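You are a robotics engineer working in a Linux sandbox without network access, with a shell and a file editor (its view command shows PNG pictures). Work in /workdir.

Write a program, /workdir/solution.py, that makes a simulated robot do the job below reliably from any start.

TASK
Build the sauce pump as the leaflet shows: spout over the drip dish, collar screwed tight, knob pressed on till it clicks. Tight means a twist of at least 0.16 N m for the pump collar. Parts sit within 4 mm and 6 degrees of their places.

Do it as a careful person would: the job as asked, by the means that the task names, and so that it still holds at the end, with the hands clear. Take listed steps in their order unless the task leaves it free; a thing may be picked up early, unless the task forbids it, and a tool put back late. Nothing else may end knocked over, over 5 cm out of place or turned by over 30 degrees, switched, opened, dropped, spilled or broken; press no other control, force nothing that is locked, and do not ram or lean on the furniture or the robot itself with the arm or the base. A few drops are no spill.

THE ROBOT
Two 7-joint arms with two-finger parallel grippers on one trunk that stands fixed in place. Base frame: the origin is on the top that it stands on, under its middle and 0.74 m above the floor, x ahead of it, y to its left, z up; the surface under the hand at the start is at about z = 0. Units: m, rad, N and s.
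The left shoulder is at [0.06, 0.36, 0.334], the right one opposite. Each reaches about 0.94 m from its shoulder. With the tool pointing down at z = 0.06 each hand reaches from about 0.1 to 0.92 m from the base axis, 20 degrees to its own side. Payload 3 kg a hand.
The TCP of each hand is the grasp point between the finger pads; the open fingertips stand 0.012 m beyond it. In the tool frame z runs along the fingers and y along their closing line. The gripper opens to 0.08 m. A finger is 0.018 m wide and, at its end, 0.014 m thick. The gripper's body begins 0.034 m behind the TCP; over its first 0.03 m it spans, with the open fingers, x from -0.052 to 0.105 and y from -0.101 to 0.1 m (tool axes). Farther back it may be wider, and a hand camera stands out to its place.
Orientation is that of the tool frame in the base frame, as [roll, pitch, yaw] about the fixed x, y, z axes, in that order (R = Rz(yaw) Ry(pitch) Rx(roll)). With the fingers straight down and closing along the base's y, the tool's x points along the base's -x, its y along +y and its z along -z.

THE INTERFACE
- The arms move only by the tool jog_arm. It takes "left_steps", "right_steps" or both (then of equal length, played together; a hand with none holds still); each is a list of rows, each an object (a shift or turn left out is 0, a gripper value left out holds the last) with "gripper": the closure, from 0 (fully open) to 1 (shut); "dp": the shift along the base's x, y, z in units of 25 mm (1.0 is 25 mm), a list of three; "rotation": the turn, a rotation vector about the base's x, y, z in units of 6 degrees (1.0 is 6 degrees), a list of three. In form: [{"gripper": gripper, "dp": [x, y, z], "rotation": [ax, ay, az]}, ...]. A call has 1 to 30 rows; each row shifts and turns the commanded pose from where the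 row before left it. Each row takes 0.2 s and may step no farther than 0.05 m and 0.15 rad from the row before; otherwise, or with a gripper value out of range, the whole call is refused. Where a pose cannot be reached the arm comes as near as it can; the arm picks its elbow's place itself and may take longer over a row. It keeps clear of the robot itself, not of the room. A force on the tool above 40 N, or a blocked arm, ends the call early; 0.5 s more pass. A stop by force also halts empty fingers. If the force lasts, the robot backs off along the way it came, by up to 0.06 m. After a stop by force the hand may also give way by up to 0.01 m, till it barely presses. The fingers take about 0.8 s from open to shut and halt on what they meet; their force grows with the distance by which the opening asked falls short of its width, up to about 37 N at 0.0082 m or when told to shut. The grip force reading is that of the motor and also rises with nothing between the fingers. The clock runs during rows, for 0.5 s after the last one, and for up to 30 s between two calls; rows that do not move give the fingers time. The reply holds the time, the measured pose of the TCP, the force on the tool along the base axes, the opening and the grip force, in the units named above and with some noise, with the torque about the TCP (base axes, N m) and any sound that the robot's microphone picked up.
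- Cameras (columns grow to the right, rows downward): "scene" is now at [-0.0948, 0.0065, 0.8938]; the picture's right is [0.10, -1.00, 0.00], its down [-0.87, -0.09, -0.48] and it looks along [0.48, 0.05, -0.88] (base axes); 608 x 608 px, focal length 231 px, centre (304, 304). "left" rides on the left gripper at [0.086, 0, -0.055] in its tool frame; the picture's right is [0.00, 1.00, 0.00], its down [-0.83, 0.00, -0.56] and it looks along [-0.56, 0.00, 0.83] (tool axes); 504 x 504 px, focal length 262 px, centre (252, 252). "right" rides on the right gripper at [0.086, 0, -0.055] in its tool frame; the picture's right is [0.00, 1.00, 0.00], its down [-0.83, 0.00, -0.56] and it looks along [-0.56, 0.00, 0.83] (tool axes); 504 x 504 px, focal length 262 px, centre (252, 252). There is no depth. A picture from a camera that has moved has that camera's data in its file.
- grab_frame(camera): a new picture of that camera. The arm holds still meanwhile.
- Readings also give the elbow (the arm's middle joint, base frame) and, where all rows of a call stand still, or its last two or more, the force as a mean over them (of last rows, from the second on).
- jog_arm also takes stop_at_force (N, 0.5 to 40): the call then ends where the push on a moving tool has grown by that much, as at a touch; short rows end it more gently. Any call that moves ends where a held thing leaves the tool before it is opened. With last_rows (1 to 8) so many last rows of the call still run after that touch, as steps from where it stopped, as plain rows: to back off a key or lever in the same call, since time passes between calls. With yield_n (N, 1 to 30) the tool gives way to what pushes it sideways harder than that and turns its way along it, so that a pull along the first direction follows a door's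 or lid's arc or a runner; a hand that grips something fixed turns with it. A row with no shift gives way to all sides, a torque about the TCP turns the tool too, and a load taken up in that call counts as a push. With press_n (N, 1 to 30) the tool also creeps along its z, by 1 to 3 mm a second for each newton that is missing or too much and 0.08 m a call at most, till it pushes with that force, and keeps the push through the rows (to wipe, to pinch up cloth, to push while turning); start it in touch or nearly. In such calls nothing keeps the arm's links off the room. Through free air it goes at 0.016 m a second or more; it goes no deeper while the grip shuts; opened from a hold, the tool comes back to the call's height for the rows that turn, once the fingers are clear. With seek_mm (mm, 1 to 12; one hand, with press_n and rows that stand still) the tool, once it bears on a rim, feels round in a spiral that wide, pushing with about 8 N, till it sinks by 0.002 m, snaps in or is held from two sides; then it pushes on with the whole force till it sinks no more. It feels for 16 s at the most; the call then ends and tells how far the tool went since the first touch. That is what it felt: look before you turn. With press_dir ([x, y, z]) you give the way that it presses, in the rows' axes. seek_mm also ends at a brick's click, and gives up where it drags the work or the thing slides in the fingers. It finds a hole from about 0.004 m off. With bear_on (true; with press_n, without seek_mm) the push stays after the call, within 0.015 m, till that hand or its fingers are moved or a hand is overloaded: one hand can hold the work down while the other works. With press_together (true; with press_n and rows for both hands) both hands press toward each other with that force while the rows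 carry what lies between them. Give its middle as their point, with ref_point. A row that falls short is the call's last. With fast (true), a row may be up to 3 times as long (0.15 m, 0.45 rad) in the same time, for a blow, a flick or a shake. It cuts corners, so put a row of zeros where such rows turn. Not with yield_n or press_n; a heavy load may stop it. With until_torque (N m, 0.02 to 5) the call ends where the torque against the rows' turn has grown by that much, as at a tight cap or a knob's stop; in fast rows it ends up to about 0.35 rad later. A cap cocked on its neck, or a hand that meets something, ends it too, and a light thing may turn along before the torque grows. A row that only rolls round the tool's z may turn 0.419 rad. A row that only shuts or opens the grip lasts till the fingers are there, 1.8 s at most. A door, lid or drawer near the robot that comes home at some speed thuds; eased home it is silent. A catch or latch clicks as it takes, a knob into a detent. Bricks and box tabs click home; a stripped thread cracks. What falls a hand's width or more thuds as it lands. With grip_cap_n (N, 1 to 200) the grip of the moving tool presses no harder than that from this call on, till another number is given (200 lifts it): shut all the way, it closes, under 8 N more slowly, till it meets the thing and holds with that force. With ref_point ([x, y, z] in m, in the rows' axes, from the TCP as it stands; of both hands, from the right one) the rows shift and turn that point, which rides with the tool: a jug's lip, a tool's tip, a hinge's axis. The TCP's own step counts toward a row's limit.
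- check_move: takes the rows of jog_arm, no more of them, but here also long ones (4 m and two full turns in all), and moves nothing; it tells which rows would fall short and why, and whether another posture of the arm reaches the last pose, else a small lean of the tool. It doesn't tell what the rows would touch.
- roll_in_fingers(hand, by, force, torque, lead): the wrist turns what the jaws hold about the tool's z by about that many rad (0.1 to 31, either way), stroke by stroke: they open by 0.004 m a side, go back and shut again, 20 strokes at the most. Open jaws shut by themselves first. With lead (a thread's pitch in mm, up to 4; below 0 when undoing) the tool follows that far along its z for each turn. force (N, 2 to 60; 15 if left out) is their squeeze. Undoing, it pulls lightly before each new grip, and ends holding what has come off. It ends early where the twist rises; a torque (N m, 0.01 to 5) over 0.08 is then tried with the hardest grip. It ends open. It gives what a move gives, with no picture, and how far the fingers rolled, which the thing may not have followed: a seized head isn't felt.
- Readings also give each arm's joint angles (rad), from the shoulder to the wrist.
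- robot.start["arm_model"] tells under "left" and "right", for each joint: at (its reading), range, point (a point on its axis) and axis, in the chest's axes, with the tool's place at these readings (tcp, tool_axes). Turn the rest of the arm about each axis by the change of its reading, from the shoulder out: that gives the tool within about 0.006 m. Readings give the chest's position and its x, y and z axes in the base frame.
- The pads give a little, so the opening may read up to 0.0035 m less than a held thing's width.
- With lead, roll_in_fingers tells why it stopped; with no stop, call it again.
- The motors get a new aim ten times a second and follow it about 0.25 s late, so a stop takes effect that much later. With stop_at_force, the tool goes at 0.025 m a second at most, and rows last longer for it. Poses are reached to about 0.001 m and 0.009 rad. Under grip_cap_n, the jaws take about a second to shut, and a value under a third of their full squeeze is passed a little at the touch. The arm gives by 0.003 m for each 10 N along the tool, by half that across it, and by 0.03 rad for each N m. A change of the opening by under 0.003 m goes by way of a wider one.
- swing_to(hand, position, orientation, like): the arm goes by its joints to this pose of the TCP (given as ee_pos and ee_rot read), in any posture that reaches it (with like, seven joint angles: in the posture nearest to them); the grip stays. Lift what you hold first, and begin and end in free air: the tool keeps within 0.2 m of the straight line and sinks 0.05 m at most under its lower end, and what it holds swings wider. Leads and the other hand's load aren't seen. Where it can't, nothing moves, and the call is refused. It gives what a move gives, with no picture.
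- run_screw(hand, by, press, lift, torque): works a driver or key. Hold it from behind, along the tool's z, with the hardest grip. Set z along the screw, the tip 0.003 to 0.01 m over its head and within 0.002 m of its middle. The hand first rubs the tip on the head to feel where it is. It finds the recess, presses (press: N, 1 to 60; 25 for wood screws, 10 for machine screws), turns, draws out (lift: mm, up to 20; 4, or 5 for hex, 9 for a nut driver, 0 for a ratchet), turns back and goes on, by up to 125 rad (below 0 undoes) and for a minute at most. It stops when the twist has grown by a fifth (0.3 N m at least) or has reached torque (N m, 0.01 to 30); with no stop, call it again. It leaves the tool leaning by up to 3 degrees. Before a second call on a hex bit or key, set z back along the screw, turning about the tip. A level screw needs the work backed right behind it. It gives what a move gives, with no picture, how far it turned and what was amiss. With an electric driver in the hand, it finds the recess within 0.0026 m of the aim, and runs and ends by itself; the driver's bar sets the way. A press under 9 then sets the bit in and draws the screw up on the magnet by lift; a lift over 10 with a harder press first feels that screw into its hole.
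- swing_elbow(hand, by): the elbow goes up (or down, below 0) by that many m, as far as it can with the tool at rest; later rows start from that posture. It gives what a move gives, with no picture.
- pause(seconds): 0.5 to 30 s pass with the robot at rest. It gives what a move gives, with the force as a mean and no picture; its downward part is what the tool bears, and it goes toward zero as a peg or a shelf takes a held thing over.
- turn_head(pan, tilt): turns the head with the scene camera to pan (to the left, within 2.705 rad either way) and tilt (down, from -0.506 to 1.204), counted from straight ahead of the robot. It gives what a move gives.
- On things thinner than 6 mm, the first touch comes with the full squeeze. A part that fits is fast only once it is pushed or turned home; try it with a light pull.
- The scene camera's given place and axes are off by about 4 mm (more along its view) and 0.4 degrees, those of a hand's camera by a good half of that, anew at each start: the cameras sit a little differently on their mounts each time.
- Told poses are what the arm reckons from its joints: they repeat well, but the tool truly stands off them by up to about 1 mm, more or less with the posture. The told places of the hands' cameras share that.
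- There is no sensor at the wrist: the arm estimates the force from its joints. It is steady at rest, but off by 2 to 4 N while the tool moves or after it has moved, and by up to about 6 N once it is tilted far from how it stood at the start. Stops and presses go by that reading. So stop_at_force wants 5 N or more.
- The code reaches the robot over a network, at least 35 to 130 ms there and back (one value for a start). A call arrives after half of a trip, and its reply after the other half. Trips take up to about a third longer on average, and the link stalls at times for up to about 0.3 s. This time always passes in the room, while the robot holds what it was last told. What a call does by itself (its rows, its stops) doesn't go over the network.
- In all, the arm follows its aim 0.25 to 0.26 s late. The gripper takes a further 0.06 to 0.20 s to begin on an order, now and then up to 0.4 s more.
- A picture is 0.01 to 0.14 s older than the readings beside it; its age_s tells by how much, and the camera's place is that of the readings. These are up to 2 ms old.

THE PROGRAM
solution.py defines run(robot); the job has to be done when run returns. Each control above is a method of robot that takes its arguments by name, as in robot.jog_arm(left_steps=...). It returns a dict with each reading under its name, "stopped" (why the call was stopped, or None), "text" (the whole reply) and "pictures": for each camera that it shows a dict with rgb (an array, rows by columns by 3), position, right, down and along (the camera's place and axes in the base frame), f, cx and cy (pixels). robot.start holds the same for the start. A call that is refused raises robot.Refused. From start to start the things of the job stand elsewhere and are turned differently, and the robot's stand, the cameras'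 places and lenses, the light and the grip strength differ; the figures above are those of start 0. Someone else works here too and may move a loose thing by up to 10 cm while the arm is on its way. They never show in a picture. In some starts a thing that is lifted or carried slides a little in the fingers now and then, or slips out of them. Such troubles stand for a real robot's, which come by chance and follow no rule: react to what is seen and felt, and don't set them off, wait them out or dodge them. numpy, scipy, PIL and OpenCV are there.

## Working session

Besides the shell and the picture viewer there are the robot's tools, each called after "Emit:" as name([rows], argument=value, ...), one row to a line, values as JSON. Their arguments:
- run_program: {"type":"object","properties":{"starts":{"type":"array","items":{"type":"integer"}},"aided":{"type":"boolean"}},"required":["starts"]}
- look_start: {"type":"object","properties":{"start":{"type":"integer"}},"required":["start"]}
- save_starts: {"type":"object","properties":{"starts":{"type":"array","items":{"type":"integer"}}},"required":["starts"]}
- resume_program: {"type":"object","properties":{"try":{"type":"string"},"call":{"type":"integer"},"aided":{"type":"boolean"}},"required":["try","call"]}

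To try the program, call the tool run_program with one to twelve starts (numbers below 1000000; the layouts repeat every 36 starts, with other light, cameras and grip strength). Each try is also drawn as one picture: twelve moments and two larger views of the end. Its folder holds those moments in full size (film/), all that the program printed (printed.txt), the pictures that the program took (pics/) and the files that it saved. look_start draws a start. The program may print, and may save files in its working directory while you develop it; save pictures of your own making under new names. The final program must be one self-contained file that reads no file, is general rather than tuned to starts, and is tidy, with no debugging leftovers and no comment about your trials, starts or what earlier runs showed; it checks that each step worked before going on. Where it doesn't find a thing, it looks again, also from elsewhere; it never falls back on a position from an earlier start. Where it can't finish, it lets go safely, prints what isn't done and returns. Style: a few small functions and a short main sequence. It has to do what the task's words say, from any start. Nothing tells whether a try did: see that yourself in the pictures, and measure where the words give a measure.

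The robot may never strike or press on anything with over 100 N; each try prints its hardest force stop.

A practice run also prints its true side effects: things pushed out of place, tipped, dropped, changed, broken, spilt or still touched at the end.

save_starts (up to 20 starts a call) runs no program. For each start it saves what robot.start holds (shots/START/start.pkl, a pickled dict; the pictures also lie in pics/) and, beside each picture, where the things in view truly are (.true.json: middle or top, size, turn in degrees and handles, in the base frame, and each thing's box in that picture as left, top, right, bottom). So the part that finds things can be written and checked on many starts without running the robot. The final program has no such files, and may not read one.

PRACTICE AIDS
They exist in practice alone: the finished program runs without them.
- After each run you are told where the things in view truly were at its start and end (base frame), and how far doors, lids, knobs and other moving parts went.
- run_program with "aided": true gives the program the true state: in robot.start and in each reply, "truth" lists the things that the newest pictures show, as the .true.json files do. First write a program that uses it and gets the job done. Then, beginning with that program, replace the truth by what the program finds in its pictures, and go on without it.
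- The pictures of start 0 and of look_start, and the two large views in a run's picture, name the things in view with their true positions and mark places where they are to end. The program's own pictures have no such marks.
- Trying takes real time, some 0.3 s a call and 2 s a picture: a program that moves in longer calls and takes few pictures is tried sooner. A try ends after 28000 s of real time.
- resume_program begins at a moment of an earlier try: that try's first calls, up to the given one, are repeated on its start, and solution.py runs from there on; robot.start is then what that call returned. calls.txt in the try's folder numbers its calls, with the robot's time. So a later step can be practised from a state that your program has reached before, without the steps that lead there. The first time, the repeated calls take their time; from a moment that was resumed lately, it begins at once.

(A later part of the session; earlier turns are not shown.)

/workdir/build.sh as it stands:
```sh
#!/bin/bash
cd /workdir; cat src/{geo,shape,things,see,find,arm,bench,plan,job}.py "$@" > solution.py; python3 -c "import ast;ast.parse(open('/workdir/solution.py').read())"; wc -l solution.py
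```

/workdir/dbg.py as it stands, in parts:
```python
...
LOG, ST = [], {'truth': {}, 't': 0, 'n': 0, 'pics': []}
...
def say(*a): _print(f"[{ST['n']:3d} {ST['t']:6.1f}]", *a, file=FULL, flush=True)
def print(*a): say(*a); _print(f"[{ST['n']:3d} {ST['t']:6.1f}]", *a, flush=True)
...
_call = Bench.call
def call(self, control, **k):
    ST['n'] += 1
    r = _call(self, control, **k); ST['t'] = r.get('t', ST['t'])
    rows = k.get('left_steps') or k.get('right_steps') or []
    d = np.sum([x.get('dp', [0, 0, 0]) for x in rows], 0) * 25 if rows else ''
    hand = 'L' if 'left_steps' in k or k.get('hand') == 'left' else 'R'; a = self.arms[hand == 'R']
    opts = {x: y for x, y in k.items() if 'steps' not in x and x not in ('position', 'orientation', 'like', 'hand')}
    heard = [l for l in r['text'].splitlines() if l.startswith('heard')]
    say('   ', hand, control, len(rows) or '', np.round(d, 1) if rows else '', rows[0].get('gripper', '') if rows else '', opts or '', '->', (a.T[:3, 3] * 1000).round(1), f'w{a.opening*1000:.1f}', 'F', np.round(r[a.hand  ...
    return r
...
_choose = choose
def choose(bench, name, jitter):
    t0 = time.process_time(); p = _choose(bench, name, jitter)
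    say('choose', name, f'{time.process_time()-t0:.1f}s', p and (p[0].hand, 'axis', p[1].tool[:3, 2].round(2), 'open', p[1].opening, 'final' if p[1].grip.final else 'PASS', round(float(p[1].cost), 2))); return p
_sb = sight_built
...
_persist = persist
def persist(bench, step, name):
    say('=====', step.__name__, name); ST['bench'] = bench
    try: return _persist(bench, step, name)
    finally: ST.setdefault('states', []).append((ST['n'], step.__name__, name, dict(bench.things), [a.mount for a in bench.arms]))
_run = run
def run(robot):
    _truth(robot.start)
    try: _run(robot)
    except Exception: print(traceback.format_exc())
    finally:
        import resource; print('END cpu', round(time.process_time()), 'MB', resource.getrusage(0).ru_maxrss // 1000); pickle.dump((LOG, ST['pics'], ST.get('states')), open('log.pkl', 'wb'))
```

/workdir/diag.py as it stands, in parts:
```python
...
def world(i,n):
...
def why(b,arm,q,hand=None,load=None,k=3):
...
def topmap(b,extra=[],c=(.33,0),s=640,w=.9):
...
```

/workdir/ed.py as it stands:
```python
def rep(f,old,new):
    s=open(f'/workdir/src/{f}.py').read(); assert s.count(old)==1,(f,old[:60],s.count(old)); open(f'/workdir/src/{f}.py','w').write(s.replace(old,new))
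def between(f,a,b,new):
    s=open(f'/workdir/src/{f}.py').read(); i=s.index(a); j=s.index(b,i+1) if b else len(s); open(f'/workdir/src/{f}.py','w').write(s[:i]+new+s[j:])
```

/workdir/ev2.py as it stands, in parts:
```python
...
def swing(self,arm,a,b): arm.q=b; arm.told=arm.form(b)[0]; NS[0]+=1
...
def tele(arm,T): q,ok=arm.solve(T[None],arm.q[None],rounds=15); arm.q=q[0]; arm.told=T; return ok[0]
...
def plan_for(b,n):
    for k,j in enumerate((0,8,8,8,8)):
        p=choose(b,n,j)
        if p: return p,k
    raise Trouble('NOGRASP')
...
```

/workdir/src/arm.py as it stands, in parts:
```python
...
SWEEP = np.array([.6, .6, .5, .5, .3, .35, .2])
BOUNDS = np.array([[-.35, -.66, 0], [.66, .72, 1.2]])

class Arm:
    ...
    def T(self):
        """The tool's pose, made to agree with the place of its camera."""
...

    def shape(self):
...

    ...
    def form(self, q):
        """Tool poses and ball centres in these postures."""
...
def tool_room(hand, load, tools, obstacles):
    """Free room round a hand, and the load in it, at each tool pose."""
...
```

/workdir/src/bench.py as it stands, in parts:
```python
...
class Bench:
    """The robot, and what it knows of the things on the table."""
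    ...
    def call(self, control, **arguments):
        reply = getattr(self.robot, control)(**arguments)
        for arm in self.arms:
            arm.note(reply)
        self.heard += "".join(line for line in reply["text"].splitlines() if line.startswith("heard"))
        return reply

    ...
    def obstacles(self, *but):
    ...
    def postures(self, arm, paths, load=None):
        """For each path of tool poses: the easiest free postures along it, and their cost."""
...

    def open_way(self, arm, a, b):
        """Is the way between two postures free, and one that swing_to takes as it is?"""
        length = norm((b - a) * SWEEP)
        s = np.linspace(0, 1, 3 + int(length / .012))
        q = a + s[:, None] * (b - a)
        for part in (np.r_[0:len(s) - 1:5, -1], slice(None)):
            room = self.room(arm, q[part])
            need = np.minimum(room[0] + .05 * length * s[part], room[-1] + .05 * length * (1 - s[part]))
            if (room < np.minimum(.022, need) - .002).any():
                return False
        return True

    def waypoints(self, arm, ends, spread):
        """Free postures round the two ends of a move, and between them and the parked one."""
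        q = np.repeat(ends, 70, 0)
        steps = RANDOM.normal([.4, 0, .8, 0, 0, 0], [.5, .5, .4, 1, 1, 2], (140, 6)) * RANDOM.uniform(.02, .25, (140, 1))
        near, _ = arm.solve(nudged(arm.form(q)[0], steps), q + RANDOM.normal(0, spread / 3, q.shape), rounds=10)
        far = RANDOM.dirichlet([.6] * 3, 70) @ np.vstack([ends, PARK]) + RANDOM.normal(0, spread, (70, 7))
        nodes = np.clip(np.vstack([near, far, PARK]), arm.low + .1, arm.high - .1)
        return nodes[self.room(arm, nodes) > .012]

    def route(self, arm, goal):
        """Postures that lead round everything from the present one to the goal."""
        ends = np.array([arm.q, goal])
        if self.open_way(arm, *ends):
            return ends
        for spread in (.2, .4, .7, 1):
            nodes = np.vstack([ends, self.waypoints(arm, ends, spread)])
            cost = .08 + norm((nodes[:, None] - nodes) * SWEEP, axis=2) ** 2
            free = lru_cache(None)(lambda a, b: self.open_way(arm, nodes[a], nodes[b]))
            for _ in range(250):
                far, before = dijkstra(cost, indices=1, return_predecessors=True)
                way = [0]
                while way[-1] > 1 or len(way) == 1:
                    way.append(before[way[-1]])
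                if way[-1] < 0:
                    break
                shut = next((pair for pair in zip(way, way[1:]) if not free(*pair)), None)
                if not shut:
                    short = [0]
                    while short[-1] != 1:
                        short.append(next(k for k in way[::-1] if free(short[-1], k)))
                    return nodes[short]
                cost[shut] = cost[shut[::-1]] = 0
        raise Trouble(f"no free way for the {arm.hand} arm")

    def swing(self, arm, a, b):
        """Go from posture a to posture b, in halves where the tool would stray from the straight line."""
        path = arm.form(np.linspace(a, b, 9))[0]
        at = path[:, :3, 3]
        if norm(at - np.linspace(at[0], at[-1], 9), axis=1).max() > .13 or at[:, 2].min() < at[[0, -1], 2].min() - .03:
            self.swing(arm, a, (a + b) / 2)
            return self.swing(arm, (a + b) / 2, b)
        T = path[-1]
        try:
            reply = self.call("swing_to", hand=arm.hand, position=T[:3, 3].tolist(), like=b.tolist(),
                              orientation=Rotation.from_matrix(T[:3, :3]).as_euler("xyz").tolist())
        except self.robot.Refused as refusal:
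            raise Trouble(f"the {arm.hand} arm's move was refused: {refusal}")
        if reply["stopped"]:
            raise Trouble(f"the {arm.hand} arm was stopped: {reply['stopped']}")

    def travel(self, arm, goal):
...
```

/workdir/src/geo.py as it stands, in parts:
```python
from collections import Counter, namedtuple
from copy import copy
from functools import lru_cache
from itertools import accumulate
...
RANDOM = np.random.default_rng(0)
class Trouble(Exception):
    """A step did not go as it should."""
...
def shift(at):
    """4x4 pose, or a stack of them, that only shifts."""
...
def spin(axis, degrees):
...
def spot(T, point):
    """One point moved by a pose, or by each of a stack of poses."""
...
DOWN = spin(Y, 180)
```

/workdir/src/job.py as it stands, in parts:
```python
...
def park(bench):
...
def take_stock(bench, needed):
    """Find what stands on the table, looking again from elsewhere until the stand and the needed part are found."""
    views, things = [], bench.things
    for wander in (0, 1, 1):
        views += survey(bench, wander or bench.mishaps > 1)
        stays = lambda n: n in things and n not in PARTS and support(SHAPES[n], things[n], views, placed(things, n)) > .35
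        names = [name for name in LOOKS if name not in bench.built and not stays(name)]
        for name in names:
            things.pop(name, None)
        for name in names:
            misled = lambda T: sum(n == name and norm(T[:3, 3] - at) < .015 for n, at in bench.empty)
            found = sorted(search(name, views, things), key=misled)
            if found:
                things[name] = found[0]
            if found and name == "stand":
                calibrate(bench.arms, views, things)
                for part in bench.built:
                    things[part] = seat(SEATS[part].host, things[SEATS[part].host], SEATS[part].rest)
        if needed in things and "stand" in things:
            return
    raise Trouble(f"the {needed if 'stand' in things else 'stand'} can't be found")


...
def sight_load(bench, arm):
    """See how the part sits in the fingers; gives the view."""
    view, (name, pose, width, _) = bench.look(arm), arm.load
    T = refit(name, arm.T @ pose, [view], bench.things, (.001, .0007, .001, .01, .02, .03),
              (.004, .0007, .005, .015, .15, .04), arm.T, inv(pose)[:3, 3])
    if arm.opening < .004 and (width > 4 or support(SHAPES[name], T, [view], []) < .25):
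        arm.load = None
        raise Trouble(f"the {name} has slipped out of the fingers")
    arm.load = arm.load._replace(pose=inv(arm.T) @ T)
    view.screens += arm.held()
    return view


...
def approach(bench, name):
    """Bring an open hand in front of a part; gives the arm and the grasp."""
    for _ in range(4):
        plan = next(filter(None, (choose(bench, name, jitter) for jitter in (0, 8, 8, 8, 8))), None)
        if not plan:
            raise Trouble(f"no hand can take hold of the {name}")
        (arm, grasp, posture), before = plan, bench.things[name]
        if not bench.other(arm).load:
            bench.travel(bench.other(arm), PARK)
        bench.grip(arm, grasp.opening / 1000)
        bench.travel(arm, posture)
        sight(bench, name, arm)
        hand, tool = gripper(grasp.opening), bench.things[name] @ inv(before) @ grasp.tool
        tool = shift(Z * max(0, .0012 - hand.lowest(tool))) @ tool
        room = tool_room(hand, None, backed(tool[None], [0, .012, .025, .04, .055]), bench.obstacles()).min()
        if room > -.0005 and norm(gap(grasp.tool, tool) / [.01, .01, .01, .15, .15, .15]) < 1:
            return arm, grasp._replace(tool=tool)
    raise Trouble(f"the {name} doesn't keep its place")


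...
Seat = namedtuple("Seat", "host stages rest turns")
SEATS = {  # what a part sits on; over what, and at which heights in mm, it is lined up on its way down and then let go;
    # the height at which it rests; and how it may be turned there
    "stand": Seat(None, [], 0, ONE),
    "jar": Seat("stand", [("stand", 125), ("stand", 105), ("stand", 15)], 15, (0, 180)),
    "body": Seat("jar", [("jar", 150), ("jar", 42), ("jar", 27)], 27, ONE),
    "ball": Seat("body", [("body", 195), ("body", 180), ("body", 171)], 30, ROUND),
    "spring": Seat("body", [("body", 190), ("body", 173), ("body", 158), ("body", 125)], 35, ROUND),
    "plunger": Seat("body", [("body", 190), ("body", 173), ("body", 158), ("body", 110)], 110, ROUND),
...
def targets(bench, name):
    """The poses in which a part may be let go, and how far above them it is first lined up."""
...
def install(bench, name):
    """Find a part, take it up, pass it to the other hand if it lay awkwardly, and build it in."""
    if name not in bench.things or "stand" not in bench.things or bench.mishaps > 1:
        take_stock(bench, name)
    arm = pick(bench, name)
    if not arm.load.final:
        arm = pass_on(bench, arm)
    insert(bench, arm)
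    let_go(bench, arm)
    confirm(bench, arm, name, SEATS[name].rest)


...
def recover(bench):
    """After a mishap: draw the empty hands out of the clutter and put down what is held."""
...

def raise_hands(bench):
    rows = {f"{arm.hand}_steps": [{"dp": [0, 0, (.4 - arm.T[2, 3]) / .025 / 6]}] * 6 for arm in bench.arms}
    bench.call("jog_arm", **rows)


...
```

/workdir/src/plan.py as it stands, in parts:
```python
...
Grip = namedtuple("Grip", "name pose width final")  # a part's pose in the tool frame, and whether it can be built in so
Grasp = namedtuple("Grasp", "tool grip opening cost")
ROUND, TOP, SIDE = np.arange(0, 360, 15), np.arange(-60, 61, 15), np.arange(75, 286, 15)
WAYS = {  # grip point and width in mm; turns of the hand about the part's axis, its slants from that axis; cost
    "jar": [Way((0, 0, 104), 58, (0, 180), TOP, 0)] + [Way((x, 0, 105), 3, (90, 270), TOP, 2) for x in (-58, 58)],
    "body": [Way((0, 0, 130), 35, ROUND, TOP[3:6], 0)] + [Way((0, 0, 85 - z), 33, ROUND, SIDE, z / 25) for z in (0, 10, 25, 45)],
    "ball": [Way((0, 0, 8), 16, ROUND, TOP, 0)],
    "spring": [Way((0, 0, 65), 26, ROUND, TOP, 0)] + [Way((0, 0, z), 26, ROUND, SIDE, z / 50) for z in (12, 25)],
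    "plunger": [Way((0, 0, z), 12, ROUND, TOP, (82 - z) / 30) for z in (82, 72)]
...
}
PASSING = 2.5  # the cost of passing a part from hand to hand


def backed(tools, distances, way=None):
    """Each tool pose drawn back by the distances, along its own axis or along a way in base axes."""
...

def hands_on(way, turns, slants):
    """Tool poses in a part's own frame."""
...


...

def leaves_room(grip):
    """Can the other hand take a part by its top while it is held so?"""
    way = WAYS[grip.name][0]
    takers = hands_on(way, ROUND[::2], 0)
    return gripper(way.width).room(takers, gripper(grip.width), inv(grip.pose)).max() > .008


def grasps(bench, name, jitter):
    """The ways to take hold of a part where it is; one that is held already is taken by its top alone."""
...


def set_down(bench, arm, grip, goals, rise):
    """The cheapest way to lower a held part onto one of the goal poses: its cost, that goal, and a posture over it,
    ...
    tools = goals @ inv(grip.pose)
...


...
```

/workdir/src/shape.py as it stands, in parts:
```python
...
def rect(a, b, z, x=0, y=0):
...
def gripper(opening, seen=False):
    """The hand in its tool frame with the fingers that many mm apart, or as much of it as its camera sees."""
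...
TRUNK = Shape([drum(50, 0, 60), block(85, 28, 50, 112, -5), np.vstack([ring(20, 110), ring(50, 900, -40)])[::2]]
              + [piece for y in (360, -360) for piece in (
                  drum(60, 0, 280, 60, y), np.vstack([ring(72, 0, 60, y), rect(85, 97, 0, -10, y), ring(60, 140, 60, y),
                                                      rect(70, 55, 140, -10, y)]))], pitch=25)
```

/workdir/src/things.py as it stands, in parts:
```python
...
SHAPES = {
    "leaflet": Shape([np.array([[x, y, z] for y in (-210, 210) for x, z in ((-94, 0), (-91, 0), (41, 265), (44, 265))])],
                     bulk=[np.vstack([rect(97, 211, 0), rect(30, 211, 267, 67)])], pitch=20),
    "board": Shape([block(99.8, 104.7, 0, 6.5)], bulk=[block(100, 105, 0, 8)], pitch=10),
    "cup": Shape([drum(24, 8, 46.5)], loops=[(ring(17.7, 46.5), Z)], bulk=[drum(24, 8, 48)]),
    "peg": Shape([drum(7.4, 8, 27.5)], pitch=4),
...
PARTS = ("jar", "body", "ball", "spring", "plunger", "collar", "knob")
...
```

View /workdir/v/a.png

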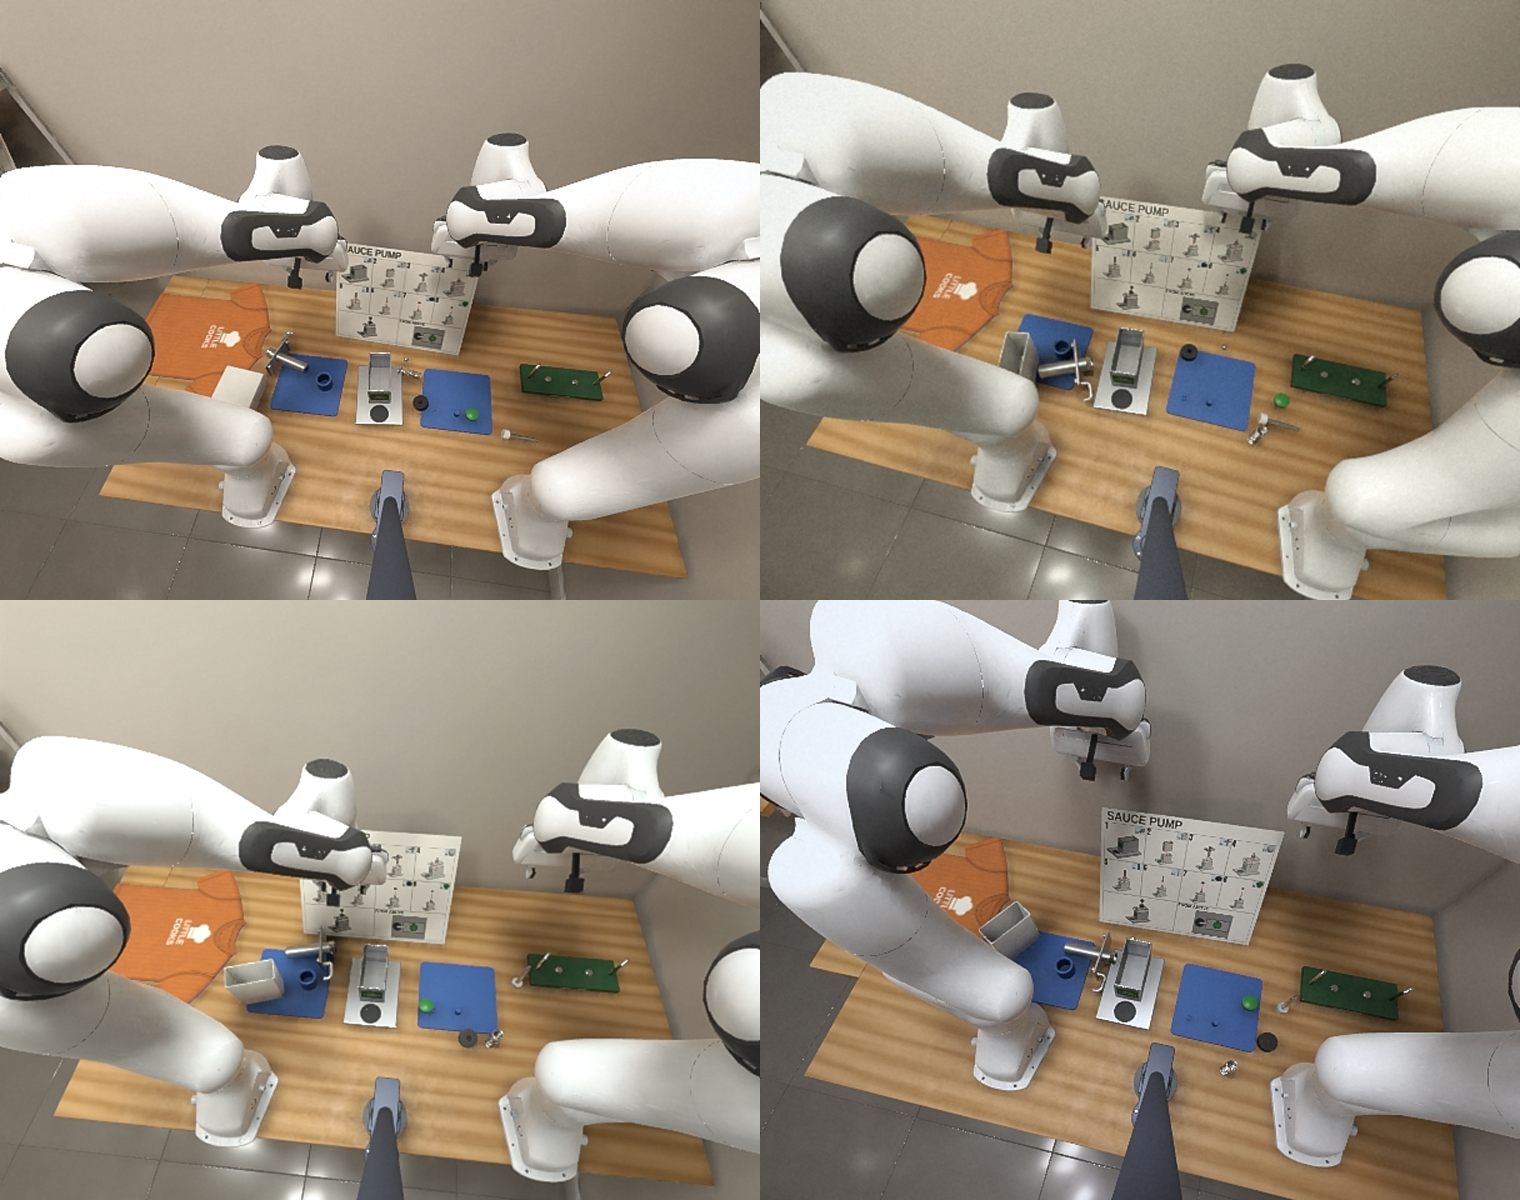

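```bash
cd /workdir && python3 - <<'E'
exec(open('ed.py').read())
rep('arm','[.66, .72, 1.2]','[.66, .95, 1.2]')
rep('things','bulk=[np.vstack([rect(97, 211, 0), rect(30, 211, 267, 67)])]','bulk=[np.vstack([rect(95, 211, 0), rect(28, 211, 267, 69)])]')
between('plan','def hands_on','def leaves_room','''def hands_on(way, attitudes):
    """Tool poses in a part's own frame, from the hand's turn, slant and lean in degrees and its offsets in mm."""
    turns, slants, leans, aside, back = np.moveaxis(attitudes, -1, 0)
    offsets = np.stack([aside, 0 * back, -back], -1) / 1000
    return shift(np.divide(way.point, 1000)) @ spin(Z, turns) @ spin(Y, slants) @ spin(X, leans) @ DOWN @ shift(offsets)


def plain_attitudes(turns, slants):
    return np.reshape(np.meshgrid(turns, slants, 0., 0., 2.5), (5, -1)).T


def steep(tools):
    return (tools[..., 2, 2] < -.5) & (np.abs(tools[..., 2, 1]) < .45)


def wriggled(way, P, attitudes, around, lean):
    """The roomiest of the attitudes, each shaken about till the hand has as much room as it can get."""
    def room(tried):
        tools = P @ hands_on(way, tried.reshape(-1, 5))
        free = tool_room(gripper(way.width + 10), None, backed(tools, [0, .025, .06]), around).min(1)
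        return (free - ~steep(tools)).reshape(tried.shape[:-1])

    attitudes = attitudes + [0, 0, 0, 0, 4]
    best = attitudes[np.argsort(-room(attitudes))[:16]]
    low, high = [-720, way.slants[0], -lean, -4, 1], [720, way.slants[-1], lean, 4, 9]
    for size in np.geomspace(1, .15, 16):
        steps = RANDOM.normal(0, size, (6, *best.shape)) * [10 * (way.turns is ROUND), 10, lean / 3, 2, 2]
        tried = np.concatenate([best[None], np.clip(best + steps, low, high)])
        best = tried[room(tried).argmax(0), range(len(best))]
    return best


def free_grasps(way, P, tools, own, around, margin):
    """For each tool pose: the least rise and widest opening that let the hand come in and shut freely, and their cost."""
    left, point = np.arange(len(tools)), spot(P, np.divide(way.point, 1000))
    for extra, rise in ((e, r) for e in (18, 10) for r in (0, .002, .004, .006, .008, .01)):
        tried, opening = shift(Z * rise) @ tools[left], min(80, way.width + extra)
        room = tool_room(gripper(way.width), None, tried, around)
        free = (room > margin / 2) & (np.abs(spot(inv(tried), point)) < [.007, .003, .0095]).all(1)
        rooms = tool_room(gripper(opening), None, backed(tried[free], [0, .005, .012, .022, .035, .05, .07]), [*around, own])
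        room[free] = np.where(rooms[:, 0] > margin / 2, rooms[:, 1:].min(1), -1)
        free &= room > margin
        for k in np.flatnonzero(free):
            yield left[k], tried[k], opening, 40 * rise + 4 / extra + .003 / max(room[k], .001)
        left = left[~free]


''')
rep('plan','hands_on(way, ROUND[::2], 0)','hands_on(way, plain_attitudes(ROUND[::2], 0))')
between('plan','def grasps(','def set_down','''def grasps(bench, name, margin):
    """The ways to take hold of a part where it is; one that is held already is taken by its top alone."""
    own, holder = (SHAPES[name], bench.things[name]), [(arm.shape(), arm.T) for arm in bench.arms if arm.load]
    around = bench.obstacles(name) + holder
    ends = [np.eye(4), spin(X, 180) @ shift(-.075 * Z)] if name == "spring" and not holder else [np.eye(4)]
    for P, way in ((own[1] @ end, way) for end in ends for way in WAYS[name] if not (holder and way.slants is SIDE)):
        final, level = way.slants is not SIDE, np.degrees(np.arctan2(P[2, 1], P[2, 0])) * (way.turns is ROUND)
        attitudes = plain_attitudes(np.add(way.turns, level), way.slants)
        attitudes = attitudes[steep(P @ hands_on(way, attitudes))]
        if margin < MARGINS[0] and len(attitudes):
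            attitudes = wriggled(way, P, attitudes, [*around, own], 25 if name == "ball" else 4)
        tools, slants = P @ hands_on(way, attitudes), attitudes[:, 1]
        costs = way.cost + 1 + tools[:, 2, 2] + 2 * np.abs(tools[:, 2, 1]) + final * ((slants / 60) ** 2 + (slants > 20) * .5)
        for k, tool, opening, price in free_grasps(way, P, tools, own, around, margin):
            grip = Grip(name, inv(tool) @ P, way.width, final)
            if final or leaves_room(grip):
                yield Grasp(tool, grip, opening, costs[k] + price + RANDOM.random() * bench.mishaps)


''')
rep('plan','''def choose(bench, name, jitter):''','''def choose(bench, name, margin):''')
rep('plan','grasps(bench, name, jitter)','grasps(bench, name, margin)')
rep('plan','''from hand to hand
''','''from hand to hand
MARGINS = (.003, .002, .0005, -.001)  # the room asked for round a grasping hand: first on a plain grid of grasps, then wriggling
''')
rep('job','(choose(bench, name, jitter) for jitter in (0, 8, 8, 8, 8))','(choose(bench, name, margin) for margin in MARGINS)')
E
sed -i 's/enumerate((0,8,8,8,8))/enumerate(MARGINS)/' ev2.py
(ONLY=ball python3 ev2.py 4 29 5 26 30 12 1 & (ONLY=body python3 ev2.py 14 31; ONLY=jar python3 ev2.py 30); wait)
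```

```text
4 5s ba:r11jjj c3.8>-11+0.3 s4
14 5s bo:r11j c1.9 PASS z89 th89 lean0 l15 c0.6>15+0.6 s9
29 2s ba:r7j c1.8>7+0.5 s4
31 4s bo:r5j c1.4 PASS z83 th75 lean0 l15 c0.8>15+1.3 s8
MB 132
30 1s ja:l56 c3.4>-30+0.9 s4
MB 99
5 6s ba:r4j c0.8 TROUBLE no free way for the right arm
26 1s ba:r15 c1.0>15+0.5 s4
30 2s ba:r8j c0.6>8+0.3 s3
12 1s ba:l15 c1.0>15+0.9 s2
1 1s ba:r0 c0.9>0+0.3 s3
MB 112
```

```bash
cd /workdir && cat > t5.py <<'E'
exec(open('diag.py').read())
b=world(5,'ball'); (a,g,q),k=plan_for(b,'ball'); a.opening=g.opening/1000
print(a.hand,g.tool.round(3),q,b.room(a,q[None]),why(b,a,q))
try: b.travel(a,q); print('in ok')
except Trouble as e: print(e); swing(b,a,0,q)
tele(a,g.tool); a.opening=.016; a.load=g.grip; del b.things['ball']; tele(a,shift(.06*Z)@a.T)
print(b.room(a,a.q[None]),why(b,a,a.q))
c,goal,q2=set_down(b,a,a.load,*targets(b,'ball')); print(a.q,q2)
q0,T0=a.q,a.T
for h in np.arange(0,.3,.03):
    ok=tele(a,shift(h*Z)@T0); print(round(h,2),ok,a.q.round(2),why(b,a,a.q))
E
python3 t5.py
```

```text
right [[ 0.974 -0.2    0.102  0.17 ]
 [-0.199 -0.98  -0.019  0.038]
 [ 0.104 -0.002 -0.995  0.017]
 [ 0.     0.     0.     1.   ]] [ 0.7575  0.1799  0.5058  2.6573 -0.5588  0.3647 -1.1567] [0.0157] hand-jar[0] 16 hand-body[0] 16 hand-trunk[0] 23
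in ok
[0.0158] hand-jar[0] 16 hand-body[0] 16 hand-stand[0] 18
[ 0.709   0.2229  0.5194  2.6427 -0.6519  0.3556 -1.1041] [ 0.7273  0.1785  0.3975  2.1664 -0.1041  0.9168 -0.0497]
0.0 True [ 0.71  0.22  0.52  2.64 -0.65  0.36 -1.1 ] hand-jar[0] 16 hand-body[0] 16 hand-stand[0] 18
0.03 True [ 0.63  0.11  0.63  2.67 -0.44  0.4  -1.26] ball-trunk[8] 20 hand-body[0] 21 hand-jar[0] 22
0.06 True [ 0.6  -0.01  0.71  2.69 -0.22  0.46 -1.43] ball-trunk[8] 2 hand-stand[0] 28 hand-body[0] 29
0.09 True [ 0.61 -0.13  0.73  2.69 -0.04  0.55 -1.57] ball-trunk[8] -10 hand-body[0] 29 hand-jar[0] 29
0.12 True [ 0.65 -0.23  0.71  2.67  0.07  0.64 -1.65] ball-trunk[8] -17 hand-body[0] 30 hand-trunk[0] 30
0.15 True [ 0.68 -0.31  0.67  2.64  0.13  0.74 -1.71] ball-trunk[8] -21 hand-trunk[0] 30 hand-balls[7] 42
0.18 True [ 0.7  -0.38  0.64  2.61  0.16  0.84 -1.74] ball-trunk[8] -23 hand-trunk[0] 30 hand-body[0] 42
0.21 True [ 0.71 -0.43  0.61  2.57  0.18  0.93 -1.76] ball-trunk[8] -25 hand-trunk[0] 30 hand-balls[7] 42
0.24 True [ 0.72 -0.48  0.59  2.52  0.18  1.02 -1.78] ball-trunk[8] -26 hand-trunk[0] 30 hand-balls[7] 42
0.27 True [ 0.72 -0.51  0.56  2.47  0.18  1.1  -1.79] ball-trunk[8] -26 hand-trunk[0] 30 hand-balls[7] 42
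```

```bash
cd /workdir && python3 - <<'E'
exec(open('ed.py').read())
rep('bench','def open_way(self, arm, a, b):','def open_way(self, arm, a, b, margin):')
rep('bench','"""Is the way between two postures free, and one that swing_to takes as it is?"""','"""Does the way between two postures keep the margin, or gain room where it starts or ends with less?"""')
rep('bench','np.minimum(.022, need)','np.minimum(margin, need)')
rep('bench','def waypoints(self, arm, ends, spread):','def waypoints(self, arm, ends, spread, margin):')
rep('bench','self.room(arm, nodes) > .012]','self.room(arm, nodes) > .004 + margin / 3]')
rep('bench','if self.open_way(arm, *ends):','if self.open_way(arm, *ends, .022):')
rep('bench','for spread in (.2, .4, .7, 1):','for spread, margin in ((.2, .022), (.4, .022), (.2, .014), (.7, .014), (.3, .009), (1, .009)):')
rep('bench','self.waypoints(arm, ends, spread)','self.waypoints(arm, ends, spread, margin)')
rep('bench','nodes[a], nodes[b]))','nodes[a], nodes[b], margin))')
E
(ONLY=ball python3 ev2.py 5 5 5 5 & ONLY=ball python3 ev2.py 31 31 16 4 4; wait)
```

```text
31 1s ba:r15 c1.0>15+0.4 s4
31 1s ba:r15 c1.0>15+0.4 s4
16 1s ba:r0 c0.8>0+0.3 s5
5 6s ba:r6j c0.7>6+0.3 s7 6s
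4 3s ba:l10jjj c2.2>10+0.4 s4
4 3s ba:l10jjj c2.6>10+0.4 s4
MB 122
5 6s ba:r4j c0.8>4+0.3 s6
5 7s ba:r6j c0.7>6+0.3 s5 7s
5 6s ba:r6j c0.6>6+0.3 s6 6s
MB 111
```

```bash
cd /workdir && python3 - <<'E'
exec(open('ed.py').read())
rep('bench','''            cost = .08 + norm((nodes[:, None] - nodes) * SWEEP, axis=2) ** 2
''','''            heights = arm.form(nodes)[0][:, 2, 3] * bool(arm.load)
            cost = .08 + norm((nodes[:, None] - nodes) * SWEEP, axis=2) ** 2 + np.abs(heights[:, None] - heights)
''')
rep('bench','''        reply = getattr(self.robot, control)(**arguments)
''','''        try:
            reply = getattr(self.robot, control)(**arguments)
        except self.robot.Refused as refusal:
            raise Trouble(f"a move was refused: {refusal}")
''')
between('bench','''        try:
            reply = self.call("swing_to"''','''        if reply["stopped"]:''','''        reply = self.call("swing_to", hand=arm.hand, position=T[:3, 3].tolist(), like=b.tolist(),
                          orientation=Rotation.from_matrix(T[:3, :3]).as_euler("xyz").tolist())
''')
rep('job','things[SEATS[part].host], SEATS[part].rest)','things[SEATS[part].host], 1000 * things[part][2, 3])')
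rep('job','(.004, .0007, .005, .015, .15, .04)','(.005, .0007, .008, .015, .15, .04)')
rep('job','"spring": Seat("body", [("body", 190)','"spring": Seat("body", [("body", 197)')
rep('job','''    """Find a part, take it up, pass it to the other hand if it lay awkwardly, and build it in."""
    if name not in bench.things or "stand" not in bench.things or bench.mishaps > 1:
        take_stock(bench, name)
''','''    """Take up a part, pass it to the other hand if it lay awkwardly, and build it in."""
''')
between('job','def persist','def raise_hands','''def persist(bench, step, name):
    """Try a step until it has worked, taking stock anew where that is needed; tells whether it did work."""
    for bench.mishaps in range(7):
        try:
            if name not in bench.things or "stand" not in bench.things or bench.mishaps > 1:
                take_stock(bench, name)
            step(bench, name)
            return True
        except Trouble as trouble:
            print(f"Mishap: {trouble}.")
            recover(bench)
    return False


''')
between('job','def run(robot)',None,'''def run(robot):
    bench = Bench(robot)
    steps = [(install, name) for name in PARTS[:-1]] + [(tighten, "collar"), (install, "knob")]
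    raise_hands(bench)
    while steps and persist(bench, *steps[0]):
        bench.built.append(steps.pop(0)[1])
    with suppress(Trouble):
        park(bench)
    for step, name in steps:
        print(f"Not done: {step.__name__} the {name}.")
''')
rep('geo','from copy import copy\n','from contextlib import suppress\nfrom copy import copy\n')
s=open('dbg.py').read()
s=s.replace("    ST['n'] += 1\n    r = _call(","    ST['n'] += 1\n    if ST['t'] > 1150: raise RuntimeError('dev time cap')\n    r = _call(").replace('def choose(bench, name, jitter)','def choose(bench, name, margin)').replace('_choose(bench, name, jitter)','_choose(bench, name, margin)').replace("say('choose', name, ","say('choose', name, margin, ")
open('dbg.py','w').write(s)
E
(python3 ev2.py 2 10 18 & python3 ev2.py 14 30 4; wait); ./build.sh dbg.py
```

```text
2 12s ja:l16 c0.7>15+0.4 s3 | bo:r22 c1.0 PASS z74 th105 lean0 l15 c0.6>-15+0.8 s9 | ba:r0 c0.8>0+0.3 s6 | sp:l16 c0.6>-15+0.5 s4 | pl:l0 c0.5>0+0.5 s2 | co:l16 c0.7>15+0.3 s3 | kn:l0 c0.7 PASS z0 th180 lean50 r27 c2.3>30+0.3 s10
14 16s ja:l45 c1.8>-45+0.5 s3 | bo:r16jj c3.8 PASS z39 th76 lean0 l15 c0.6>15+0.6 s12 6s | ba:r0 c0.8>0+0.3 s4 | sp:l15 c0.7>15+0.6 s3 | pl:l8 c0.6 PASS z7 th90 lean0 r0 c0.5>0+0.3 s5 | co:r1 c0.6>0+0.3 s4 | kn:l19 c0.7>15+0.5 s4
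10 10s ja:r27 c1.2>-30+1.1 s6 | bo:r15 c0.6>15+0.8 s4 | ba:l15 c1.0>15+0.7 s4 | sp:l2 c0.8 PASS z12 th90 lean0 r15 c0.6>15+0.6 s9 | pl:l15 c0.6>15+0.7 s4 | co:l15 c0.7>15+0.7 s2 | kn:r20 c1.9>-45+0.6 s5
30 9s ja:l56 c3.4>-30+0.9 s5 | bo:r18 c0.6 PASS z84 th105 lean0 l15 c0.6>15+0.7 s9 | ba:r1j c0.7>1+0.3 s4 | sp:l45 c2.1>-60+0.5 s6 | pl:l40 c1.0 PASS z5 th135 lean25 r10 c0.6>15+0.3 s11 | co:r5 c0.6>-15+0.4 s6 | kn:l2 c0.6>0+0.5 s4
18 8s ja:r15 c0.7>15+0.4 s5 | bo:r0 c0.5>0+0.5 s3 | ba:r15 c1.0>15+0.4 s3 | sp:l2 c0.5>0+0.5 s3 | pl:r9 c0.6 PASS z43 th75 lean0 l0 c0.5>0+0.5 s6 | co:l5 c0.7>-15+0.6 s3 | kn:l1 c0.6>0+0.5 s3
MB 302
4 11s ja:r30 c1.0>-30+0.4 s4 | bo:r22 c0.7 PASS z84 th105 lean0 l0 c0.5>0+0.8 s6 | ba: TROUBLE NOGRASP | sp:l17 c0.7>-15+0.5 s2 | pl:l0 c0.5>0+0.5 s2 | co:l4 c0.6>15+0.3 s2 | kn:l15 c0.7>15+0.3 s4
MB 303
1490 solution.py
```

```bash
cd /workdir && cat > t6.py <<'E'
exec(open('diag.py').read())
def wr(way, P, attitudes, around, lean):
    def room(tried):
        tools = P @ hands_on(way, tried.reshape(-1, 5))
        free = tool_room(gripper(way.width + 10), None, backed(tools, [0, .025, .06]), around).min(1)
        return (free - ~steep(tools)).reshape(tried.shape[:-1])
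    best = attitudes + [0, 0, 0, 0, 4]
    best = best[np.argsort(-room(best))[:40]]
    low, high = [-720, way.slants[0], -lean, -4, 1], [720, way.slants[-1], lean, 4, 9]
    for size in np.geomspace(1, .1, 24):
        steps = RANDOM.normal(0, size, (6, *best.shape)) * [10 * (way.turns is ROUND), 10, lean / 3, 2, 2]
        tried = np.concatenate([best[None], np.clip(best + steps, low, high)])
        score = room(tried)
        best = tried[score.argmax(0), range(len(best))][np.argsort(-score.max(0))[:2 + len(best) * 5 // 6]]
    print(way.point,(room(best)*1000).round(1)[:6],best[0].round())
    return best
wriggled=wr
for i,n in ((4,'ball'),(14,'body')):
    b=world(i,n)
    for k in range(2):
      for m in (.002,.0005,-.001)[:3 if n=='ball' else 1]:
        t=time.time(); p=choose(b,n,m); print(i,m,p and p[1].cost,round(time.time()-t,1))
E
python3 t6.py
```

```text
(0, 0, 8) [ 0.3  0.  -0.  -0.4 -0.6 -1.1] [19.  2.  9.  2.  9.]
4 0.002 None 1.8
(0, 0, 8) [-0.2 -0.3 -0.5 -0.5 -0.6 -0.8] [18.  2.  9.  2.  9.]
4 0.0005 None 1.7
(0, 0, 8) [ 0.3  0.1 -0.1 -0.2 -0.8 -0.9] [19.  2.  9.  1.  9.]
4 -0.001 3.55004213124857 1.9
(0, 0, 8) [-0.  -0.1 -0.2 -0.3 -0.5 -0.6] [18.  2. 10.  2.  9.]
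4 0.002 None 1.4
(0, 0, 8) [ 0.  -0.1 -0.2 -0.6 -1.3 -1.3] [18.  3. 10.  3.  9.]
4 0.0005 None 1.4
(0, 0, 8) [ 0.2  0.2 -0.  -0.2 -0.3 -0.8] [19.  4.  9.  4.  9.]
4 -0.001 3.555895995504123 1.5
(0, 0, 85) [4.  3.8 3.8 3.8 3.7 3.7] [114. 255.  -4.  -4.   9.]
(0, 0, 75) [1.  0.9 0.5 0.4 0.3 0.3] [112. 281.  -2.   4.   9.]
(0, 0, 60) [0.6 0.6 0.6 0.6 0.6 0.6] [-72. 104.  -2.  -2.   9.]
(0, 0, 40) [4.9 4.9 4.9 4.9 4.9 4.9] [-83.  89.   0.  -4.   9.]
14 0.002 None 3.2
(0, 0, 85) [4.1 3.8 3.8 3.8 3.7 3.7] [114. 243.  -3.  -4.   9.]
(0, 0, 75) [0.6 0.5 0.4 0.4 0.3 0.3] [111. 271.  -1.  -4.   9.]
(0, 0, 60) [0.6 0.6 0.6 0.6 0.6 0.5] [110. 250.   0.  -4.   9.]
(0, 0, 40) [4.9 4.9 4.9 4.9 4.9 4.9] [ 96. 273.  -0.   4.   9.]
14 0.002 None 2.9
```

```bash
cd /workdir && cat >> t6.py <<'E'
E
sed -i 's/^for i,n in .*/for i,n in ():/' t6.py; cat >> t6.py <<'E'
b=world(14,'body')
lr=leaves_room
def leaves_room(g): r=lr(g); print('   leaves',r); return r
G=list(grasps(b,'body',.002)); print(len(G))
tools=np.array([g.tool for g in G]); paths=np.concatenate([backed(tools, [0, .035, .07]), backed(tools, [.03, .06], Z)], 1)
for a in b.arms: print(b.postures(a,paths)[1])
im=topmap(b,[(gripper(43),G[0].tool)] if G else [],c=(.26,.3),s=700,w=.45); cv2.imwrite('v/a.png',im)
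E
rm -f v/a.png; python3 t6.py
```

```text
(0, 0, 85) [3.9 3.9 3.8 3.8 3.7 3.7] [114. 254.  -3.  -4.   9.]
   leaves True
   leaves True
   leaves True
   leaves True
   leaves True
   leaves True
   leaves True
   leaves True
   leaves True
   leaves True
   leaves True
   leaves True
(0, 0, 75) [0.9 0.7 0.6 0.5 0.4 0.4] [106. 280.   4.   3.   9.]
(0, 0, 60) [0.6 0.6 0.6 0.6 0.5 0.5] [-71. 104.  -1.  -2.   9.]
(0, 0, 40) [4.9 4.9 4.9 4.9 4.9 4.9] [ 96. 272.   0.   4.   9.]
   leaves True
   leaves True
   leaves True
   leaves True
   leaves True
   leaves True
   leaves True
   leaves True
   leaves True
   leaves True
   leaves True
   leaves True
24
[inf inf inf inf inf inf inf inf inf inf inf inf inf inf inf inf inf inf inf inf inf inf inf inf]
[inf inf inf inf inf inf inf inf inf inf inf inf inf inf inf inf inf inf inf inf inf inf inf inf]
```

View /workdir/v/a.png

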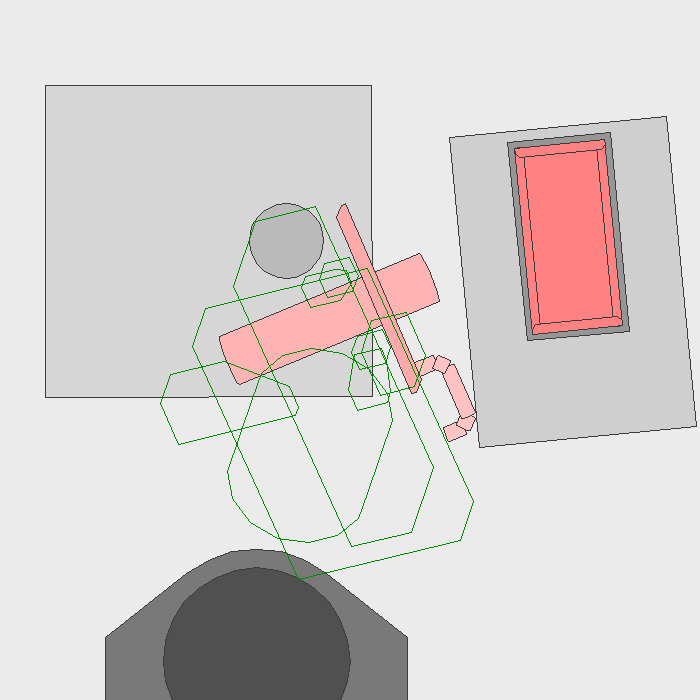

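```bash
cd /workdir && python3 - <<'E'
exec(open('ed.py').read())
between('plan','def wriggled','def free_grasps','''def wriggled(way, P, attitudes, around, lean):
    """The roomiest of the attitudes, each shaken about for more room, and then for an upright hand and a deep hold."""
    def merit(tried):
        tools = P @ hands_on(way, tried)
        room = tool_room(gripper(way.width + 10), None, backed(tools, [0, .025, .06]), around).min(1)
        return 1000 * np.minimum(room, .004) - 3 * tools[:, 2, 2] - .2 * norm(tried[:, 3:], axis=1) + 99 * steep(tools)

    best = attitudes + [0, 0, 0, 0, 4]
    best = best[np.argsort(-merit(best))[:40]]
    low, high = [-720, way.slants[0], -lean, -4, 1], [720, way.slants[-1], lean, 4, 9]
    for size in np.geomspace(1, .1, 24):
        steps = RANDOM.normal(0, size, (6, *best.shape)) * [10 * (way.turns is ROUND), 10, lean / 3, 2, 2]
        tried = np.concatenate([best[None], np.clip(best + steps, low, high)])
        score = merit(tried.reshape(-1, 5)).reshape(len(tried), -1)
        best = tried[score.argmax(0), range(len(best))][np.argsort(-score.max(0))[:3 + len(best) * 5 // 6]]
    return best


''')
rep('plan','[*around, own], 25 if','[*around, own, (TRUNK, np.eye(4))], 25 if')
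rep('plan','(.003, .002, .0005, -.001)','(.003, .002, .0005, -.002)')
rep('job','if room > -.0005 and','if room > min(margin, .001) - .0015 and')
rep('job','''        plan = next(filter(None, (choose(bench, name, margin) for margin in MARGINS)), None)
        if not plan:
            raise''','''        for margin in MARGINS:
            if plan := choose(bench, name, margin):
                break
        else:
            raise''')
E
(ONLY=ball python3 ev2.py 4 4 29 5 30 & ONLY=body python3 ev2.py 14 14 14 31 31; wait); cat > t6.py <<'E'
exec(open('diag.py').read())
b=world(14,'body')
for m in MARGINS:
    p=choose(b,'body',m); print(m,p and (p[0].hand,p[1].cost,spot(p[1].grip.pose,np.array([0,0,.085])),inv(p[1].grip.pose)[:3,3],p[1].tool[:3,2]))
E
python3 t6.py
```

```text
14 7s bo:r13j c1.8 PASS z89 th91 lean0 l15 c0.6>15+0.6 s8 7s
4 7s ba:l9jjj c3.5>9+0.4 s4 7s
4 6s ba:l10jjj c3.4>10+0.4 s4
14 7s bo:r10j c1.8 PASS z89 th89 lean0 l15 c0.6>15+0.6 s10 7s
29 2s ba:r6j c1.2>6+0.5 s4
5 4s ba:r2j c0.8>2+0.3 s7
14 6s bo:r10j c1.9 PASS z89 th89 lean0 l15 c0.6>15+0.6 s9 6s
30 2s ba:r1j c0.7>-1+0.3 s3
MB 110
31 6s bo:r6j c1.6 PASS z84 th77 lean0 l15 c0.8>15+1.3 s8
31 6s bo:r5j c1.5 PASS z84 th75 lean0 l15 c0.8>15+1.3 s8
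MB 132
0.003 None
0.002 ('right', np.float64(1.8443194694833687), array([ 0.004 , -0.    ,  0.0059]), array([ 0.0005, -0.0059,  0.0889]), array([ 0.2147, -0.0344, -0.9761]))
0.0005 ('right', np.float64(1.8731499333234618), array([ 0.004 , -0.    ,  0.0019]), array([ 0.0001, -0.0019,  0.089 ]), array([ 0.177 , -0.0352, -0.9836]))
-0.002 ('right', np.float64(3.4735321184139196), array([ 0.004 , -0.    ,  0.0052]), array([ 0.0001, -0.0051,  0.0891]), array([ 0.1425, -0.0283, -0.9894]))
```

```bash
cd /workdir && ./build.sh dbg.py
```

```text
1493 solution.py
```

Emit:
run_program(starts=[2,40,50,66], aided=true)

```text
start 2: the program ran to its end; ended at 1034 s after 668 calls; force stops 0; side effects: none; picture: runs/023_start2/film.png
truly, at the start (base frame, m): pump stand middle [0.324, 0.063, 0.05], turned -83.0 degrees; sauce jar middle [0.44, 0.37, 0.066], turned -75.0 degrees; pump body middle [0.269, 0.247, 0.033], turned 94.0 degrees; pump spring middle [0.172, -0.22, 0.038], turned 169.0 degrees; pump plunger middle [0.324, -0.094, 0.06], turned 18.0 degrees; pump collar middle [0.395, -0.088, 0.017], turned -151.0 degrees; pump knob middle [0.496, -0.22, 0.015], turned 60.0 degrees; pump leaflet middle [0.603, 0.04, 0.133], turned -94.0 degrees; pump jar board middle [0.347, 0.288, 0.024], turned -92.0 degrees; press base middle [0.432, -0.49, 0.051], turned -90.0 degrees; pump parts board middle [0.332, -0.17, 0.014], turned -90.0 degrees
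truly, at the end (base frame, m): pump stand middle [0.324, 0.063, 0.05], turned -83.0 degrees; sauce jar middle [0.352, 0.067, 0.073], turned -83.0 degrees; pump body middle [0.331, 0.065, 0.097], turned -83.0 degrees; pump collar middle [0.351, 0.067, 0.163], turned -164.0 degrees; pump knob middle [0.443, -0.145, 0.019], turned 42.0 degrees
[263  488.9] Mishap: a move was refused: it found no way there; nothing moved.
[320  579.8] Mishap: the knob doesn't go in.
[365  642.9] Mishap: a move was refused: it found no way there; nothing moved.
[512  803.5] Mishap: the knob doesn't go in.
[562  877.5] Mishap: the left arm was stopped: stopped (left hand): the held thing left the tool; the commanded pose is now the measured one.
[599  924.5] Mishap: a move was refused: it found no way there; nothing moved.
[660 1018.3] Mishap: the knob doesn't go in.
[668 1034.5] Not done: install the knob.
[668 1034.5] END cpu 85 MB 581

start 40: the program ran to its end; ended at 647 s after 394 calls; force stops 0; side effects: none; picture: runs/023_start40/film.png
truly, at the start (base frame, m): pump stand middle [0.322, 0.06, 0.05], turned -90.0 degrees; sauce jar middle [0.29, 0.361, 0.066], turned -163.0 degrees; pump body middle [0.403, 0.245, 0.033], turned -81.0 degrees; valve ball middle [0.451, 0.04, 0.008], turned 169.0 degrees; pump spring middle [0.208, -0.254, 0.038], turned -50.0 degrees; pump plunger middle [0.385, -0.333, 0.052], turned -95.0 degrees; pump collar middle [0.211, -0.195, 0.013], turned 6.0 degrees; pump knob middle [0.285, -0.084, 0.023], turned 66.0 degrees; pump leaflet middle [0.593, 0.078, 0.133], turned -90.0 degrees; pump jar board middle [0.332, 0.29, 0.024], turned -90.0 degrees; pump parts board middle [0.332, -0.17, 0.014], turned -90.0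 degrees; press base middle [0.432, -0.49, 0.051], turned -90.0 degrees
truly, at the end (base frame, m): pump stand middle [0.322, 0.06, 0.05], turned -90.0 degrees; sauce jar middle [0.351, 0.06, 0.073], turned -92.0 degrees; pump body middle [0.33, 0.061, 0.097], turned -92.0 degrees; pump plunger middle [0.351, 0.06, 0.162], turned -148.0 degrees; pump collar middle [0.351, 0.06, 0.163], turned 53.0 degrees; pump knob middle [0.351, 0.06, 0.217], turned 170.0 degrees
[ 89  133.3] Mishap: the jar can't be set down as it is held.
[394  647.3] END cpu 63 MB 533

start 50: the program ran to its end; ended at 945 s after 528 calls; force stops 0; side effects: none; picture: runs/023_start50/film.png
truly, at the start (base frame, m): pump stand middle [0.304, 0.156, 0.05], turned -85.0 degrees; sauce jar middle [0.245, 0.418, 0.066], turned -79.0 degrees; pump body middle [0.262, 0.306, 0.03], turned -22.0 degrees; valve ball middle [0.459, -0.083, 0.008], turned 15.0 degrees; pump spring middle [0.218, -0.193, 0.038], turned 131.0 degrees; pump plunger middle [0.272, -0.251, 0.01], turned -2.0 degrees; pump collar middle [0.413, 0.009, 0.017], turned -132.0 degrees; pump knob middle [0.332, -0.247, 0.015], turned 10.0 degrees; pump leaflet middle [0.604, 0.112, 0.133], turned -87.0 degrees; pump jar board middle [0.332, 0.391, 0.024], turned -90.0 degrees; pump parts board middle [0.332, -0.07, 0.014], turned -90.0 degrees
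truly, at the end (base frame, m): pump stand middle [0.304, 0.156, 0.05], turned -85.0 degrees; sauce jar middle [0.333, 0.159, 0.073], turned -86.0 degrees; pump body middle [0.313, 0.157, 0.097], turned -86.0 degrees; pump collar middle [0.333, 0.159, 0.163], turned 97.0 degrees; pump knob middle [0.333, 0.158, 0.217], turned 0.0 degrees
[ 68  137.7] Mishap: the hand is blocked on its way to the body.
[274  492.3] Mishap: the collar doesn't sit in its place.
[331  596.9] Mishap: the collar doesn't sit in its place.
[409  731.2] Mishap: the collar doesn't sit in its place.
[528  944.7] END cpu 69 MB 560

start 66: the program ran to its end; ended at 539 s after 302 calls; force stops 0; side effects: none; picture: runs/023_start66/film.png
truly, at the start (base frame, m): pump stand middle [0.32, 0.067, 0.05], turned -84.0 degrees; sauce jar middle [0.271, 0.486, 0.031], turned -94.0 degrees; pump body middle [0.412, 0.366, 0.028], turned 73.0 degrees; valve ball middle [0.457, -0.004, 0.008], turned 122.0 degrees; pump spring middle [0.398, -0.018, 0.022], turned -98.0 degrees; pump plunger middle [0.235, -0.353, 0.01], turned 6.0 degrees; pump collar middle [0.303, -0.061, 0.016], turned 102.0 degrees; pump knob middle [0.28, -0.211, 0.023], turned -130.0 degrees; pump leaflet middle [0.605, 0.03, 0.133], turned -94.0 degrees; pump jar board middle [0.332, 0.29, 0.024], turned -90.0 degrees; pump parts board middle [0.332, -0.17, 0.014], turned -90.0 degrees
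truly, at the end (base frame, m): pump stand middle [0.32, 0.067, 0.05], turned -84.0 degrees; sauce jar middle [0.35, 0.07, 0.073], turned 95.0 degrees; pump body middle [0.329, 0.068, 0.097], turned -85.0 degrees; pump plunger middle [0.351, 0.07, 0.162], turned -165.0 degrees; pump collar middle [0.35, 0.069, 0.163], turned 145.0 degrees; pump knob middle [0.351, 0.07, 0.217], turned -74.0 degrees
[302  538.6] END cpu 50 MB 560
```

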